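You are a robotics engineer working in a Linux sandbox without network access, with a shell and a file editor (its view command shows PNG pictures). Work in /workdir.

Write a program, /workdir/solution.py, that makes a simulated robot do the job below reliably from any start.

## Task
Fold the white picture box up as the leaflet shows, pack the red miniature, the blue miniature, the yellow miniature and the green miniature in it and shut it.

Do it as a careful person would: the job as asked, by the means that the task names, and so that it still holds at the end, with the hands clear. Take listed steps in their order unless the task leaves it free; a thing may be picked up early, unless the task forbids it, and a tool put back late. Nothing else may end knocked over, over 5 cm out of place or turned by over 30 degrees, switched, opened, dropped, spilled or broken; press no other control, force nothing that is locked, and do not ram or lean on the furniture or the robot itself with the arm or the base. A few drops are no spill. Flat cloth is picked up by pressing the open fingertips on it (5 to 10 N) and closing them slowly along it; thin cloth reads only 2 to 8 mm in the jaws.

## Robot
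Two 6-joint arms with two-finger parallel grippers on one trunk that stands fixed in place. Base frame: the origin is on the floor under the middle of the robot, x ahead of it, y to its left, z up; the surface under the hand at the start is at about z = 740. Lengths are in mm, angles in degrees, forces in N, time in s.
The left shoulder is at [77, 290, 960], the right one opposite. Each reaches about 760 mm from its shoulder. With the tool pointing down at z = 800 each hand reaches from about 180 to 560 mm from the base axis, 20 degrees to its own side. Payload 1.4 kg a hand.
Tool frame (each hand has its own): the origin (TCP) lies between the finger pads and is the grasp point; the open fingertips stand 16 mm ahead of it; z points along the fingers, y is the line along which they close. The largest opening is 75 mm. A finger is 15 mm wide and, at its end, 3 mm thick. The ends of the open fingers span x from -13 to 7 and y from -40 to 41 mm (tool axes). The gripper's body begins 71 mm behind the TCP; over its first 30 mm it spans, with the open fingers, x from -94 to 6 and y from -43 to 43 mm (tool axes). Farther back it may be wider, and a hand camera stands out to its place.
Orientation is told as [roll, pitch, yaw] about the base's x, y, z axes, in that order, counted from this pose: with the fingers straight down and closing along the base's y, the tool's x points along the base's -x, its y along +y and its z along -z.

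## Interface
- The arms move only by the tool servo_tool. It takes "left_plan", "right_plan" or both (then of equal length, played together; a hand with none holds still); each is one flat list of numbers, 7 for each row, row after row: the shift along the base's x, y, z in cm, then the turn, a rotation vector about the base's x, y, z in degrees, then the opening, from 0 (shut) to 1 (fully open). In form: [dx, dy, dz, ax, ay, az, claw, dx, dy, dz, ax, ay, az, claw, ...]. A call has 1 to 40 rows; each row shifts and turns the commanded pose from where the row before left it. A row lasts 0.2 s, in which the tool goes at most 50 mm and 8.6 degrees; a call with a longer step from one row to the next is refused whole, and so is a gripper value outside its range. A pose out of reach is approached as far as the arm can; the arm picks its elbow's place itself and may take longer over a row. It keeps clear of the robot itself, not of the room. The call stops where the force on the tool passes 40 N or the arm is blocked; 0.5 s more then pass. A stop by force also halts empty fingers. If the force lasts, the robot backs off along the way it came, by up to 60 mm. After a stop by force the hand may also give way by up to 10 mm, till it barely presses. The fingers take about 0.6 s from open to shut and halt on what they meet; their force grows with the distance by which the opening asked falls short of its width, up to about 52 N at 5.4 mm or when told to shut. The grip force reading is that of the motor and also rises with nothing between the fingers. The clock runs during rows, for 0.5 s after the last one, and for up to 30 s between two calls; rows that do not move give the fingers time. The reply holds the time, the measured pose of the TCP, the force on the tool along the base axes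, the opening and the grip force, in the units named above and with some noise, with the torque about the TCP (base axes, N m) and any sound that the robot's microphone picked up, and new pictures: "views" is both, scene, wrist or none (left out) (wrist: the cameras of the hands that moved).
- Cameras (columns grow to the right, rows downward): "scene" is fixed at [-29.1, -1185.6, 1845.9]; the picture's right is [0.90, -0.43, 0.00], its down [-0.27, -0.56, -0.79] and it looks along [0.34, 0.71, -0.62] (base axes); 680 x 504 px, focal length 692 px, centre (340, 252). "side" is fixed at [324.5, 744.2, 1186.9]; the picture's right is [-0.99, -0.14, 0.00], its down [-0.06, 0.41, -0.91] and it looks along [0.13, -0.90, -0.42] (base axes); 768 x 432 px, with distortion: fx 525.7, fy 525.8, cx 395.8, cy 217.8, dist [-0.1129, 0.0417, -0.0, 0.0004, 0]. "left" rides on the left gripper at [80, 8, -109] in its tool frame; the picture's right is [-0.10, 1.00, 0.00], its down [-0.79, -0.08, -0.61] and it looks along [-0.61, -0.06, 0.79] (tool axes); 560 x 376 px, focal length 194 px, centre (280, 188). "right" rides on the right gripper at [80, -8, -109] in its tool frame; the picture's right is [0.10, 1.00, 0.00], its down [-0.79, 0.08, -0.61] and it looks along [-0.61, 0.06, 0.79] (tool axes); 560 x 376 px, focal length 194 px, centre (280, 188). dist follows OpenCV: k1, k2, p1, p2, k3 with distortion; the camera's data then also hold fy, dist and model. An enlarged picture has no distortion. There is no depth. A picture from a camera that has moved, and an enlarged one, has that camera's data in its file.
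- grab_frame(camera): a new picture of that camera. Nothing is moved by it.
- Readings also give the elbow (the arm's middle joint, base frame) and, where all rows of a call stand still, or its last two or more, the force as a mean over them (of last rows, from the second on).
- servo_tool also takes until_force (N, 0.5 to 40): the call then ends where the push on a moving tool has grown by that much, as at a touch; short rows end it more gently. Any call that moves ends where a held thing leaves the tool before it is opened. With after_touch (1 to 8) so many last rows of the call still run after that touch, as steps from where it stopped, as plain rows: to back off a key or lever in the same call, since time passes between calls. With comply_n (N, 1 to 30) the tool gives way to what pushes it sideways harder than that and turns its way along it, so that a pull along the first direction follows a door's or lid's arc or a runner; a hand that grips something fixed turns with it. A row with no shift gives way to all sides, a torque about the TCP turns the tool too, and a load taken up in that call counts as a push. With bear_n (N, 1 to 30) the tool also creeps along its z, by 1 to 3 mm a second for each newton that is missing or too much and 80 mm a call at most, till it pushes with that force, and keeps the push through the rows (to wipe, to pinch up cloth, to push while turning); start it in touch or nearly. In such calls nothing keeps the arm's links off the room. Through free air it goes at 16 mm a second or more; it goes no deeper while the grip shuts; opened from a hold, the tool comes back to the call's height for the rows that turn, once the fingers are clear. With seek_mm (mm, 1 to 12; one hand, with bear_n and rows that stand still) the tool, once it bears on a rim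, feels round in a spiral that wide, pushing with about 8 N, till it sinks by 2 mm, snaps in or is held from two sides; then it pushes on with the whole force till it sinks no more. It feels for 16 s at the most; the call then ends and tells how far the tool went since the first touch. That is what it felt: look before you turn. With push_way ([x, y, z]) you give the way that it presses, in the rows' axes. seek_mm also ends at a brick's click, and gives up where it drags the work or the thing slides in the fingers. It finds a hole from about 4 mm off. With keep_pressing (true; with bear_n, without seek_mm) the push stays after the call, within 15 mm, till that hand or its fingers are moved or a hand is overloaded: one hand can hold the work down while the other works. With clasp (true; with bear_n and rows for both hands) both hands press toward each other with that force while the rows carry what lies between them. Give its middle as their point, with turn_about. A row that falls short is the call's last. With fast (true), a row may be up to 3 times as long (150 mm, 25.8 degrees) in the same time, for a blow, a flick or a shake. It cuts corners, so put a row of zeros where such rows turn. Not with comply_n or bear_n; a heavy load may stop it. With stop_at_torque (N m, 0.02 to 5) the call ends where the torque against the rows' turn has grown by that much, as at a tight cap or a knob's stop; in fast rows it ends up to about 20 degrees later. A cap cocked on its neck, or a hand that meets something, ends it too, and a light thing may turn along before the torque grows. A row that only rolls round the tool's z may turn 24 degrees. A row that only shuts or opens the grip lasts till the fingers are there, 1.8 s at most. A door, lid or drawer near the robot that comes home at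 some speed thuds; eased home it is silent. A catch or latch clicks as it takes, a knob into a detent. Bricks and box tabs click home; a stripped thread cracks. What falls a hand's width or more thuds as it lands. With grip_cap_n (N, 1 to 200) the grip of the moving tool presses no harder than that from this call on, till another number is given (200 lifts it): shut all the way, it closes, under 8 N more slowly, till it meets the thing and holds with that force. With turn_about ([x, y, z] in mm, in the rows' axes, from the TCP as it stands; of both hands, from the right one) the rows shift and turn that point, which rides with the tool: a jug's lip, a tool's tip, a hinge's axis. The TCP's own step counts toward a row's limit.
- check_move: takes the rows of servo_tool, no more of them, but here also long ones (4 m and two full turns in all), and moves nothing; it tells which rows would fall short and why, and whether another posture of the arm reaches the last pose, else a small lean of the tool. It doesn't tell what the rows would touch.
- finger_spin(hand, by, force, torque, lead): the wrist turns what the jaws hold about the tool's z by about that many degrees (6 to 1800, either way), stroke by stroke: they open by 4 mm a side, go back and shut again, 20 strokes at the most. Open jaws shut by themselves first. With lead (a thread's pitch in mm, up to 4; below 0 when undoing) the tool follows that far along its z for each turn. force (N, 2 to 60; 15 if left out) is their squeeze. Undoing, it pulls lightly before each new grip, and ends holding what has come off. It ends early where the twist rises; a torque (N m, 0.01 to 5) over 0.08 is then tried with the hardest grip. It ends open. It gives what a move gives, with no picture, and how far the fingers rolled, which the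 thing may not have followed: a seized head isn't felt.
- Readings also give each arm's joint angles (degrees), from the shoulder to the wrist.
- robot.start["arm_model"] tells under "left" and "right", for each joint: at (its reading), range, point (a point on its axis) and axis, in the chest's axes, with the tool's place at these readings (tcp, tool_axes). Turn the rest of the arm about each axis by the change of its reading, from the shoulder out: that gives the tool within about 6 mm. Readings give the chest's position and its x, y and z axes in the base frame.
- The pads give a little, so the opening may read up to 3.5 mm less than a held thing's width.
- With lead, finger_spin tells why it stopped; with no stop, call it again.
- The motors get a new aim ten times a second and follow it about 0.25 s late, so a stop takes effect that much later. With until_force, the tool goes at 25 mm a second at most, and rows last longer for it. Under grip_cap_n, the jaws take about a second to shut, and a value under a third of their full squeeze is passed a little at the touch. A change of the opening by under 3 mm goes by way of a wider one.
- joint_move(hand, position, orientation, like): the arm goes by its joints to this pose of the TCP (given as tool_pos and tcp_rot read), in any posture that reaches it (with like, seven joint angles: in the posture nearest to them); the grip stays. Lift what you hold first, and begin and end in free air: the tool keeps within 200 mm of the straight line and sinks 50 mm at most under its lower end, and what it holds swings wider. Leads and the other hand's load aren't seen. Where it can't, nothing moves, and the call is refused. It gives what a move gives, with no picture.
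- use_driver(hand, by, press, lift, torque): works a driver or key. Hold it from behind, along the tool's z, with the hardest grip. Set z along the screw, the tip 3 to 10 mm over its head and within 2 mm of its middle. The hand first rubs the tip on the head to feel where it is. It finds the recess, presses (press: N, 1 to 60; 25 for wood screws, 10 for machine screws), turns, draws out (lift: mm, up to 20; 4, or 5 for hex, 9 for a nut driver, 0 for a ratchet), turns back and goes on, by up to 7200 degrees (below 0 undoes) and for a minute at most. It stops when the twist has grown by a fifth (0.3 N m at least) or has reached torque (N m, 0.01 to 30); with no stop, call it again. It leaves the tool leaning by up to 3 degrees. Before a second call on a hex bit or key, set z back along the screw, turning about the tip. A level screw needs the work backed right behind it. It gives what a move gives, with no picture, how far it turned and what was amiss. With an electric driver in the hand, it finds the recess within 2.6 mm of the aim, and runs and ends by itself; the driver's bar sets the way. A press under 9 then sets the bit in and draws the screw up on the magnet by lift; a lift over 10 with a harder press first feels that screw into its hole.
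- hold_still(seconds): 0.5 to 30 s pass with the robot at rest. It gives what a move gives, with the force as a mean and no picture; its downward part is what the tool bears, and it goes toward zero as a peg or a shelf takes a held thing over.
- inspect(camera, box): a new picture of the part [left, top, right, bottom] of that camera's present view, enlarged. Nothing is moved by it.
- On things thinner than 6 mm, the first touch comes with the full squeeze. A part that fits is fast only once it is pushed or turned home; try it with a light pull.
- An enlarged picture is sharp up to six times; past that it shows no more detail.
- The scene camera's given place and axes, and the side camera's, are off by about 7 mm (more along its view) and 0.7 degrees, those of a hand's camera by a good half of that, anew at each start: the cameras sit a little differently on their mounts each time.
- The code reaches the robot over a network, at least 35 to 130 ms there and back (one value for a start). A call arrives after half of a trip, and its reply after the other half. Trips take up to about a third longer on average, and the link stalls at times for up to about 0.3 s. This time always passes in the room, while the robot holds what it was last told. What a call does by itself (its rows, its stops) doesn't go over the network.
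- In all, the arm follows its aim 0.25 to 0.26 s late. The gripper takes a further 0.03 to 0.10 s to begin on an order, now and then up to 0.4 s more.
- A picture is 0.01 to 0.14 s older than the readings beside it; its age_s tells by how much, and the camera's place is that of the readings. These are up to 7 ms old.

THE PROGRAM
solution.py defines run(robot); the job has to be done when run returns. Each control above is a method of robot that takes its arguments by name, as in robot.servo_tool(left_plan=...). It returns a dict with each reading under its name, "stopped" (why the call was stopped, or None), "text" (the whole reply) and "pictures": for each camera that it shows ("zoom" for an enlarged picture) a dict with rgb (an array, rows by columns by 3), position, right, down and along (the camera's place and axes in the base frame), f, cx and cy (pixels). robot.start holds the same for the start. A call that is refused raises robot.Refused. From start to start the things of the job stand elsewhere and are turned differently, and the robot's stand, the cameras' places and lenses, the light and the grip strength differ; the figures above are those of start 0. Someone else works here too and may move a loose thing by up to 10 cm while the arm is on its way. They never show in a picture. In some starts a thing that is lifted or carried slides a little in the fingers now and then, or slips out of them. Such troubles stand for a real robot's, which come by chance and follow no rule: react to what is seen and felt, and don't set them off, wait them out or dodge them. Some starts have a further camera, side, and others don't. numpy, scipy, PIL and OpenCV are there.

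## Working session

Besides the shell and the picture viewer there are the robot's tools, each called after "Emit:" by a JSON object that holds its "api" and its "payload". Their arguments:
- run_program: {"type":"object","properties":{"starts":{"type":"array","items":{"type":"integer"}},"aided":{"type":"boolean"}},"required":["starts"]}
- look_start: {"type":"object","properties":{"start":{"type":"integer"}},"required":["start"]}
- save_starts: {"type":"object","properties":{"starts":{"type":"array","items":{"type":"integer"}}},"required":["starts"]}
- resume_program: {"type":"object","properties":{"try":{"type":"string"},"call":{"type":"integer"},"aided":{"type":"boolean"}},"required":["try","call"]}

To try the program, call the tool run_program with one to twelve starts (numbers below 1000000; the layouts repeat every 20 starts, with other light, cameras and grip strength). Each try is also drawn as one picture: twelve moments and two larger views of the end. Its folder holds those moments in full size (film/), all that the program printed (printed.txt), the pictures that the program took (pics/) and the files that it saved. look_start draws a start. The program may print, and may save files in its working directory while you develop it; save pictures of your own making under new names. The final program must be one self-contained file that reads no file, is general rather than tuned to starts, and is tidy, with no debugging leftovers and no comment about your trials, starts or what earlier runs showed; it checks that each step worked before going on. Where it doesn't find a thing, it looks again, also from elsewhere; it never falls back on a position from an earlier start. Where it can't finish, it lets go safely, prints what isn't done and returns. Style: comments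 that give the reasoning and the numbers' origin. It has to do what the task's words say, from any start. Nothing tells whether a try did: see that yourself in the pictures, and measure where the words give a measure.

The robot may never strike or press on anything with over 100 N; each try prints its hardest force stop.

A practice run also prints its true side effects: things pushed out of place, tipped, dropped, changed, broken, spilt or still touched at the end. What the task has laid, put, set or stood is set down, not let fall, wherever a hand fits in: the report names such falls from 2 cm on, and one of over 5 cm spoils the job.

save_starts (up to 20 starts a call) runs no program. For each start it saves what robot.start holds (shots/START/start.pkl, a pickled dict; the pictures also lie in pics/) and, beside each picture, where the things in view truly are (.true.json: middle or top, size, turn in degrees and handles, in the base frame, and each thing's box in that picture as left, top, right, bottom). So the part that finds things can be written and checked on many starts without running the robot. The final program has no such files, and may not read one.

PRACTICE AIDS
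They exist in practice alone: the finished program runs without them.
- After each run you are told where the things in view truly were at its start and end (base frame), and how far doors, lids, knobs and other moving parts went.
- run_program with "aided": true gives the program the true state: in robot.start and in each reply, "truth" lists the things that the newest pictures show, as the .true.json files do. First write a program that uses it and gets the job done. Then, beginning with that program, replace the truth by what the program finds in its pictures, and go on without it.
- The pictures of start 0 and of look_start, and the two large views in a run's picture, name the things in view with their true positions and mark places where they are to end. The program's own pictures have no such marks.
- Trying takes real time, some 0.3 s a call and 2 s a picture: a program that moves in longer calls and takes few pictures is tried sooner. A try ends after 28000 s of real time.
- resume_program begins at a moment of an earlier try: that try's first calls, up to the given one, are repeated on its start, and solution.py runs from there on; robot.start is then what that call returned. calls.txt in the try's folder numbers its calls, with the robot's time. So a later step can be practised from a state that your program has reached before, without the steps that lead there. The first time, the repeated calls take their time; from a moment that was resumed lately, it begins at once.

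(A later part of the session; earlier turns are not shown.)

```bash
cd /workdir && ls && wc -l src/* && cat mk
```

```text
dry.py
geo.py
last
lg
mk
mont.py
pics
runs
shots
solution.py
src
start0
  242 src/arm.py
  154 src/box.py
   98 src/dev.py
   60 src/dev_old.py
   56 src/e_ear.py
   55 src/e_fold.py
   95 src/e_ratchet.py
  147 src/eye.py
  439 src/job.py
   69 src/lib0.py
   42 src/x.py
 1457 total
#!/bin/bash
# ./mk START [RUN CKPT [steps...]]   builds the dev solution (optionally resuming) and dry-runs it
cd /workdir; S=$1; R=None; T='[]'
if [ -n "$2" ]; then D=$(ls -d runs/$2*_start$S | tail -1); R="'/workdir/$D/ck_$3.pkl'"; C=$3; shift 3; T=$(python3 -c "import sys;print(sys.argv[1:])" "$@"); [ "$T" = '[]' ] && T="STEPS[STEPS.index('$C'):]"
python3 -c "import pickle;print('resume try','$(basename $D)','call',pickle.load(open($R,'rb'))['n'])"; fi
(cat src/arm.py src/box.py src/eye.py src/job.py src/dev.py; [ -f src/x.py ] && cat src/x.py; echo "RESUME=$R; TODO=$T") > solution.py
python3 dry.py $((S%20)) 2>&1 | tail -4; grep -v '^   [ a-z+=0-9-]* o[0-9]' /tmp/dry/log.txt | tail -8 | cut -c1-100
```

```bash
cd /workdir && cat src/arm.py src/box.py
```

```text
import numpy as np
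import cv2
from scipy.spatial.transform import Rotation

DOWN = np.diag([-1.0, 1.0, -1.0])
JOINTS = [0, 1, 3, 4, 5, 6]
FRICTION = np.array([0.26, 0.68, 0.48, 0.47, 0.41, 0.35])
SAG = np.array([0.04, -0.40, 0.20, -0.08, -0.06, 0.09])
BACKLASH = np.array([0.15, 0.06, 0.04, 0.06, 0.05, 0.03])
STIFFNESS = np.array([80.0, 80.0, 80.0, 10.0, 10.0, 10.0])
FINGER_BALLS = [(0, 2, 10, 6), (-8, 4, -10, 12), (-13, 10, -42, 19), (-50, 8, -50, 19), (-13, 10, -78, 20),
                (-75, 10, -78, 20)]
HAND_BALLS = [(-45, 0, -85, 34), (-45, 0, -115, 34), (0, 0, -125, 12), (25, 0, -125, 12), (50, 0, -125, 12),
              (85, 0, -118, 22)]
SPAN = 75.0
SHUT_TIP = np.array([0.0, 0.0, 16.0])


def vec(*v):
    return np.array(v, float)


def turn(*degrees):
    return cv2.Rodrigues(np.radians(np.array(degrees, float).ravel()))[0]


def turn_of(R):
    return np.degrees(cv2.Rodrigues(R)[0].ravel())


def gap(a, b):
    return (np.linalg.norm(a[:, None, :3] - b[:, :3], axis=2) - a[:, 3:] - b[:, 3]).min()


class Unreachable(Exception):
    pass


class Chain:
    def __init__(self, model, chest):
        self.at = np.array(model['at'])[JOINTS]
        self.points = np.array(model['point'])[JOINTS] + chest
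        axes = np.array(model['axis'])[JOINTS]
        self.axes = axes / np.linalg.norm(axes, axis=1)[:, None]
        self.limits = np.array(model['range'])[JOINTS]
        self.tcp = np.array(model['tcp']) + chest
        self.tool = Rotation.from_matrix(np.array(model['tool_axes']).T).as_matrix()
        self.wrist = self.tool.T @ (self.points[4] - self.tcp)

    def frames(self, q):
        R, t = np.eye(3), np.zeros(3)
        axes, points = np.empty((6, 3)), np.empty((6, 3))
        for i in range(6):
            axes[i], points[i] = R @ self.axes[i], R @ self.points[i] + t
            R = R @ turn(self.axes[i] * (q[i] - self.at[i]))
            t = points[i] - R @ self.points[i]
        return R @ self.tcp + t, R @ self.tool, axes, points

    def pose(self, q):
        return self.frames(q)[:2]

    def solve(self, p, R, q):
        q = np.array(q, float)
        for _ in range(40):
            now, Rnow, axes, points = self.frames(q)
            miss = np.r_[p - now, np.radians(turn_of(R @ Rnow.T)) * 200]
            if np.abs(miss).max() < 0.02:
                return q
            J = np.vstack([np.cross(axes, now - points).T, axes.T * 200])
            step = np.degrees(np.linalg.solve(J.T @ J + 25 * np.eye(6), J.T @ miss))
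            q += step * min(1.0, 25 / np.abs(step).max())
        raise Unreachable('no posture for %s' % np.round(p))

    def inverse(self, p, R):
        wrist = p + R @ self.wrist
        away = wrist - self.points[0]
        home = self.tcp + self.tool @ self.wrist - self.points[0]
        bearing = np.degrees(np.arctan2(away[1], away[0]) - np.arctan2(home[1], home[0]))
        q = vec(self.at[0] + bearing * np.sign(self.axes[0][2]), 30, 70, 60, 90, 0)
        _, R0, axes, _ = self.frames(q)
        q[5] = np.clip(turn_of(R @ R0.T) @ axes[5], -118, 118)
        q = self.solve(p, R, q)
        q[5] = (q[5] + 180) % 360 - 180
        if self.room(q) < 2:
            raise Unreachable('joints %s' % np.round(q))
        return q

    def balls(self, q, opening):
        p, R, _, joints = self.frames(q)
        hand = [(x, side * (opening / 2 + y), z, r) for side in (1, -1) for x, y, z, r in FINGER_BALLS] + HAND_BALLS
        hand = np.array(hand, float)
        hand[:, :3] = hand[:, :3] @ R.T + p
        arm = [[*joints[4], 47], [*joints[3], 55]]
        arm += [[*(joints[3] + (joints[2] - joints[3]) * s), 38] for s in np.linspace(0.2, 1, 6)]
        return np.vstack([hand, arm])

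    def room(self, q):
        return min((q - self.limits[:, 0]).min(), (self.limits[:, 1] - q).min())


class Arm:
    def __init__(self, rig, name):
        self.rig, self.name, self.own = rig, name, 1 if name == 'left' else -1
        self.chain = Chain(rig.reply['arm_model'][name], np.array(rig.reply['chest position']))
        self.claw = min(SPAN, rig.reply[name + '_opening'])
        self.error = lambda q: np.zeros(6)
        self.slip = np.zeros(6)
        self.resync()

    def reading(self):
        r = self.rig.reply
        R = Rotation.from_euler('xyz', r[self.name + '_tcp_rot'], degrees=True).as_matrix() @ DOWN
        return np.array(r[self.name + '_tool_pos']), R

    def joints(self):
        return self.chain.solve(*self.reading(), np.array(self.rig.reply[self.name + '_joint angles'])[JOINTS])

    def true(self, q):
        return q + self.error(q) - BACKLASH * self.slip

    def pose(self):
        return self.chain.pose(self.true(self.joints()))

    def goal(self):
        return self.chain.pose(self.true(self.q))

    def resync(self):
        self.command = self.reading()
        self.q = self.joints()
        self.push = np.zeros(3)
        self.rows = []

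    def at(self, point=SHUT_TIP):
        p, R = self.pose()
        return p + R @ point

    def opening(self):
        return self.rig.reply[self.name + '_opening']

    def settle(self):
        p, R = self.chain.pose(self.joints())
        wanted, Rwanted = self.chain.pose(self.q)
        self.command = self.command[0] + p - wanted, self.command[1] @ Rwanted.T @ R
        return self

    def lack(self, point):
        p, R, axes, points = self.chain.frames(self.joints())
        wanted, Rwanted = self.chain.pose(self.q)
        J = np.cross(axes, p + R @ point - points).T
        give = J / STIFFNESS @ J.T / 1000 + np.eye(3)
        return np.linalg.solve(give, wanted + Rwanted @ point - p - R @ point)

    def grip(self):
        return self.rig.reply[self.name + '_grasp_force']

    def force(self):
        return np.array(self.rig.reply[self.name + '_force'])

    def add(self, p, R, point, push, claw):
        before = self.true(self.q)
        wanted = self.chain.solve(p, R, before)
        self.slip = np.clip(self.slip + (wanted - before) / 0.12, -1, 1)
        q = self.q + wanted - before
        q += wanted - self.true(q)
        _, _, axes, points = self.chain.frames(q)
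        torque = np.cross(axes, p + R @ point - points) @ push / 1000
        aim = q + SAG + FRICTION * self.slip + np.degrees(torque / STIFFNESS)
        if self.chain.room(aim) < 0.5:
            raise Unreachable('%s joints %s' % (self.name, np.round(aim)))
        cp, cR = self.chain.pose(aim)
        shift, swing = cp - self.command[0], turn_of(cR @ self.command[1].T)
        n = int(max(np.linalg.norm(shift) / 48, np.linalg.norm(swing) / 8.4)) + 1
        self.rows += [[*(shift / 10 / n), *(swing / n), np.clip(claw / SPAN, 0, 1)]] * n
        self.command, self.q, self.push, self.claw = (cp, cR), q, push, claw
        self.rig.planned(self, q, aim)

    def to(self, place=None, R=None, point=SHUT_TIP, push=(0, 0, 0), claw=None, step=30.0, gradually=False):
        p0, R0 = self.goal()
        start = p0 + R0 @ point
        place = start if place is None else np.asarray(place, float)
        R = R0 if R is None else R
        swing = turn_of(R @ R0.T)
        push0, push = self.push, np.asarray(push, float)
        claw0, claw = self.claw, self.claw if claw is None else claw
        n = int(max(np.linalg.norm(place - start) / step, np.linalg.norm(swing) / min(7.0, step),
                    np.linalg.norm(push - push0) / 4)) + 1
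        for s in np.arange(1, n + 1) / n:
            Rs = turn(swing * s) @ R0
            self.add(start + (place - start) * s - Rs @ point, Rs, point, push0 + (push - push0) * s,
                     claw0 + (claw - claw0) * s if gradually else claw)
        return self

    def posture(self, place, R, point=SHUT_TIP):
        p = np.asarray(place, float) - R @ point
        return self.chain.inverse(p, R)

    def swing(self, place, R, point=SHUT_TIP, claw=None):
        q0, q1 = self.true(self.q), self.posture(place, R, point)
        reach = np.linalg.norm(np.asarray(place) - R @ point - self.goal()[0])
        n = int(max(np.abs(q1 - q0).max() / 5.0, reach / 35)) + 1
        for s in np.arange(1, n + 1) / n:
            self.add(*self.chain.pose(q0 + (q1 - q0) * s), point, np.zeros(3), self.claw if claw is None else claw)
        return self

    def wait(self, rows, claw=None):
        self.claw = self.claw if claw is None else claw
        self.rows += [[0, 0, 0, 0, 0, 0, np.clip(self.claw / SPAN, 0, 1)]] * rows
        return self

    def go(self, **options):
        return self.rig.go(**options)


class Rig:
    def __init__(self, robot):
        self.robot, self.reply = robot, robot.start
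        self.left, self.right = Arm(self, 'left'), Arm(self, 'right')

    def go(self, **options):
        arms = [a for a in (self.left, self.right) if a.rows]
        n = max([len(a.rows) for a in arms], default=0)
        for a in arms:
            a.wait(n - len(a.rows))
        whole = True
        for first in range(0, n, 40):
            plans = {a.name + '_plan': [float(v) for row in a.rows[first:first + 40] for v in row] for a in arms}
            self.reply = self.robot.servo_tool(**plans, **options)
            self.note(arms)
            if self.reply['stopped']:
                for a in arms:
                    a.resync()
                return False
            whole = whole and 'out of reach' not in self.reply['text']
        for a in arms:
            a.rows = []
        return whole

    def note(self, arms):
        pass

    def planned(self, arm, q, aim):
        pass


TABLE = 740.0
CARD = 2.8


def mirrored(half):
    return half + [(-x, y) for x, y in half[::-1]]


def flipped(outline, side):
    return [(side * x, y) for x, y in outline]


def blank_panels():
    panels = [('base', None, (0, 0), (0, 1), mirrored([(91.5, -96.5), (91.5, 96.5)])),
              ('front', 'base', (0, 96.5), (0, 1), mirrored([(92.5, 96.5), (92.5, 135.7)])),
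              ('top', 'front', (0, 135.7), (0, 1), mirrored([(88.3, 135.7), (88.3, 142.6)])),
              ('inner', 'top', (0, 142.6), (0, 1),
               mirrored([(88.3, 142.6), (85.5, 179), (67.5, 179), (65.5, 182), (34.5, 182), (32.5, 179)])),
              ('back', 'base', (0, -96.5), (0, -1), mirrored([(91.5, -135.5), (91.5, -96.5)])),
              ('lid', 'back', (0, -135.5), (0, -1), mirrored([(87.5, -318.4), (87.5, -135.5)])),
              ('flap', 'lid', (0, -318.4), (0, -1), mirrored([(70.5, -351), (82, -318.4)]))]
    for side, mark in ((1, '+'), (-1, '-')):
        panels += [
            ('side' + mark, 'base', (side * 91.5, 0), (side, 0),
             flipped([(91.5, -93.5), (130.5, -93.5), (130.5, 93.5), (91.5, 93.5)], side)),
            ('ear' + mark, 'side' + mark, (0, 93.5), (0, 1),
             flipped([(94.5, 93.5), (128.5, 93.5), (128.5, 123.5), (118.5, 143.5), (94.5, 143.5)], side)),
            ('heel' + mark, 'side' + mark, (0, -93.5), (0, -1),
             flipped([(94.5, -93.5), (128.5, -93.5), (128.5, -120), (118.5, -140), (94.5, -140)], side)),
            ('wing' + mark, 'lid', (side * 87.5, 0), (side, 0),
             flipped([(87.5, -142), (95, -144.2), (103, -150.8), (111, -161.5), (118, -176), (118, -302),
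                      (87.5, -313)], side))]
    return panels


class Blank:
    def __init__(self):
        panels = blank_panels()
        self.names = [p[0] for p in panels]
        self.parent = [self.names.index(p[1]) if p[1] else -1 for p in panels]
        self.pivot = np.array([[*p[2], CARD / 2] for p in panels])
        self.axis = np.array([[p[3][1], -p[3][0], 0] for p in panels], float)
        self.outline = []
        for p in panels:
            o = np.array(p[4], float)
            self.outline.append(o if cv2.contourArea(o.astype(np.float32), True) > 0 else o[::-1])
        self.moves = np.eye(len(panels), dtype=bool)
        for i, parent in enumerate(self.parent):
            if parent >= 0:
                self.moves[i] |= self.moves[parent]
        self.moves[:, 0] = False
        rims = [(i, o) for i, o in enumerate(self.outline)]
        rims += [(0, vec((x - 18, 87.7), (x - 18, 92.3), (x + 18, 92.3), (x + 18, 87.7))) for x in (-50, 50)]
        owner, spot, along = [], [], []
        for i, o in rims:
            for a, b in zip(o, np.roll(o, -1, 0)):
                n = max(1, round(np.linalg.norm(b - a) / 4))
                way = (b - a) / np.linalg.norm(b - a)
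                for s in (np.arange(n) + 0.5) / n:
                    beyond = a + (b - a) * s + vec(way[1], -way[0]) * 1.2
                    if not any(self.covers(k, beyond[None])[0] for k in range(len(panels)) if k != i):
                        owner.append(i), spot.append(a + (b - a) * s), along.append([*way, 0])
        self.owner, self.spot, self.along = np.array(owner), np.array(spot), np.array(along)

    def covers(self, i, xy):
        a = self.outline[i]
        b = np.roll(a, -1, 0)
        x, y = xy[:, :1], xy[:, 1:2]
        crosses = (a[:, 1] > y) != (b[:, 1] > y)
        at = a[:, 0] + (y - a[:, 1]) * (b[:, 0] - a[:, 0]) / (b[:, 1] - a[:, 1] + 1e-9)
        return (crosses & (x < at)).sum(1) % 2 == 1

    def frames(self, pose, angles):
        R, t = np.empty((len(self.names), 3, 3)), np.empty((len(self.names), 3))
        R[0], t[0] = turn(0, 0, pose[3]), pose[:3]
        for i in range(1, len(self.names)):
            k = self.parent[i]
            R[i] = R[k] @ turn(self.axis[i] * angles[i])
            t[i] = t[k] + (R[k] - R[i]) @ self.pivot[i]
        return R, t

    def rim(self, R, t, eye):
        local = np.einsum('kji,kj->ki', R, eye - t)
        height = np.where(local[:, 2] > CARD / 2, CARD, 0.0)
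        o = self.owner
        points = np.einsum('nij,nj->ni', R[o], np.c_[self.spot, height[o]]) + t[o]
        along = np.einsum('nij,nj->ni', R[o], self.along) * np.where(height[o] > 0, 1, -1)[:, None]
        return points, along

    def hidden(self, R, t, eye, points, owner):
        out = np.zeros(len(points), bool)
        for i in range(len(self.names)):
            a, b = R[i].T @ (eye - t[i]), (points - t[i]) @ R[i]
            s = (CARD / 2 - a[2]) / (b[:, 2] - a[2] + 1e-9)
            some = (s > 0) & (s < 1) & (owner != i) & ~out
            out[some] = self.covers(i, a[:2] + (b[some, :2] - a[:2]) * s[some, None])
        return out


BLANK = Blank()


class View:
    def __init__(self, picture):
        self.rgb = picture['rgb']
        self.eye = np.array(picture['position'], float)
        self.R = Rotation.from_matrix(np.c_[picture['right'], picture['down'], picture['along']]).as_matrix()
        self.f, self.centre = picture['f'], vec(picture['cx'] - 0.5, picture['cy'] - 0.5)
        self.red = cv2.GaussianBlur(self.rgb[..., 0].astype(np.float32), (0, 0), 0.7)
        self.free = np.ones(self.red.shape, np.uint8)

    def project(self, points):
        c = (np.asarray(points) - self.eye) @ self.R
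        return c[..., :2] / np.maximum(c[..., 2:], 1e-3) * self.f + self.centre

    def sample(self, image, uv):
        uv = np.clip(uv, -10, 10000).astype(np.float32)
        return cv2.remap(image, uv[..., 0], uv[..., 1], cv2.INTER_LINEAR, borderMode=cv2.BORDER_REPLICATE)

    def shows(self, uv):
        h, w = self.free.shape
        ok = (uv > 2).all(1) & (uv[:, 0] < w - 3) & (uv[:, 1] < h - 3)
        ok[ok] = self.free[uv[ok, 1].astype(int), uv[ok, 0].astype(int)] > 0
        return ok

    def edges(self, R, t, sigma):
        points, along = BLANK.rim(R, t, self.eye)
        uv = self.project(points)
        keep = np.flatnonzero(self.shows(uv))
        keep = keep[~BLANK.hidden(R, t, self.eye, points[keep], BLANK.owner[keep])]
        if not len(keep):
            return keep, np.zeros((0, 3)), np.zeros((0, 3)), np.zeros(0), np.zeros(0)
        points, uv = points[keep], uv[keep]
        run = self.project(points + along[keep]) - uv
        length = np.linalg.norm(run, axis=1)
        out = np.c_[-run[:, 1], run[:, 0]] / length[:, None]
        reach = int(2.5 * sigma + 3) * 2
        steps = np.arange(-reach - 4, reach + 5) / 2
        line = self.sample(self.red, uv[:, None] + out[:, None] * steps[:, None])
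        drop = (line[:, 2:-6] - line[:, 6:-2])
        peak = (drop >= np.roll(drop, 1, 1)) & (drop > np.roll(drop, -1, 1))
        peak[:, [0, -1]] = False
        bend = np.minimum(np.roll(drop, 1, 1) + np.roll(drop, -1, 1) - 2 * drop, -1e-3)
        place = steps[4:-4] - np.clip((np.roll(drop, -1, 1) - np.roll(drop, 1, 1)) / (2 * bend), -.5, .5) / 2
        strength = np.clip((drop / (line[:, :-8] + 15) - 0.06) / 0.15, 0, 1) * peak
        weight = strength * np.exp(-0.5 * (place / sigma) ** 2)
        total = weight.sum(1)
        miss = (weight * place).sum(1) / (total + 1e-9)
        trust = total / (total + 0.3) * np.minimum(1, length * 2)
        c = (points - self.eye) @ self.R
        slope = np.c_[out, -(out * c[:, :2]).sum(1) / c[:, 2]] * (self.f / c[:, 2:]) @ self.R.T
        return keep, points, slope, miss, trust
```

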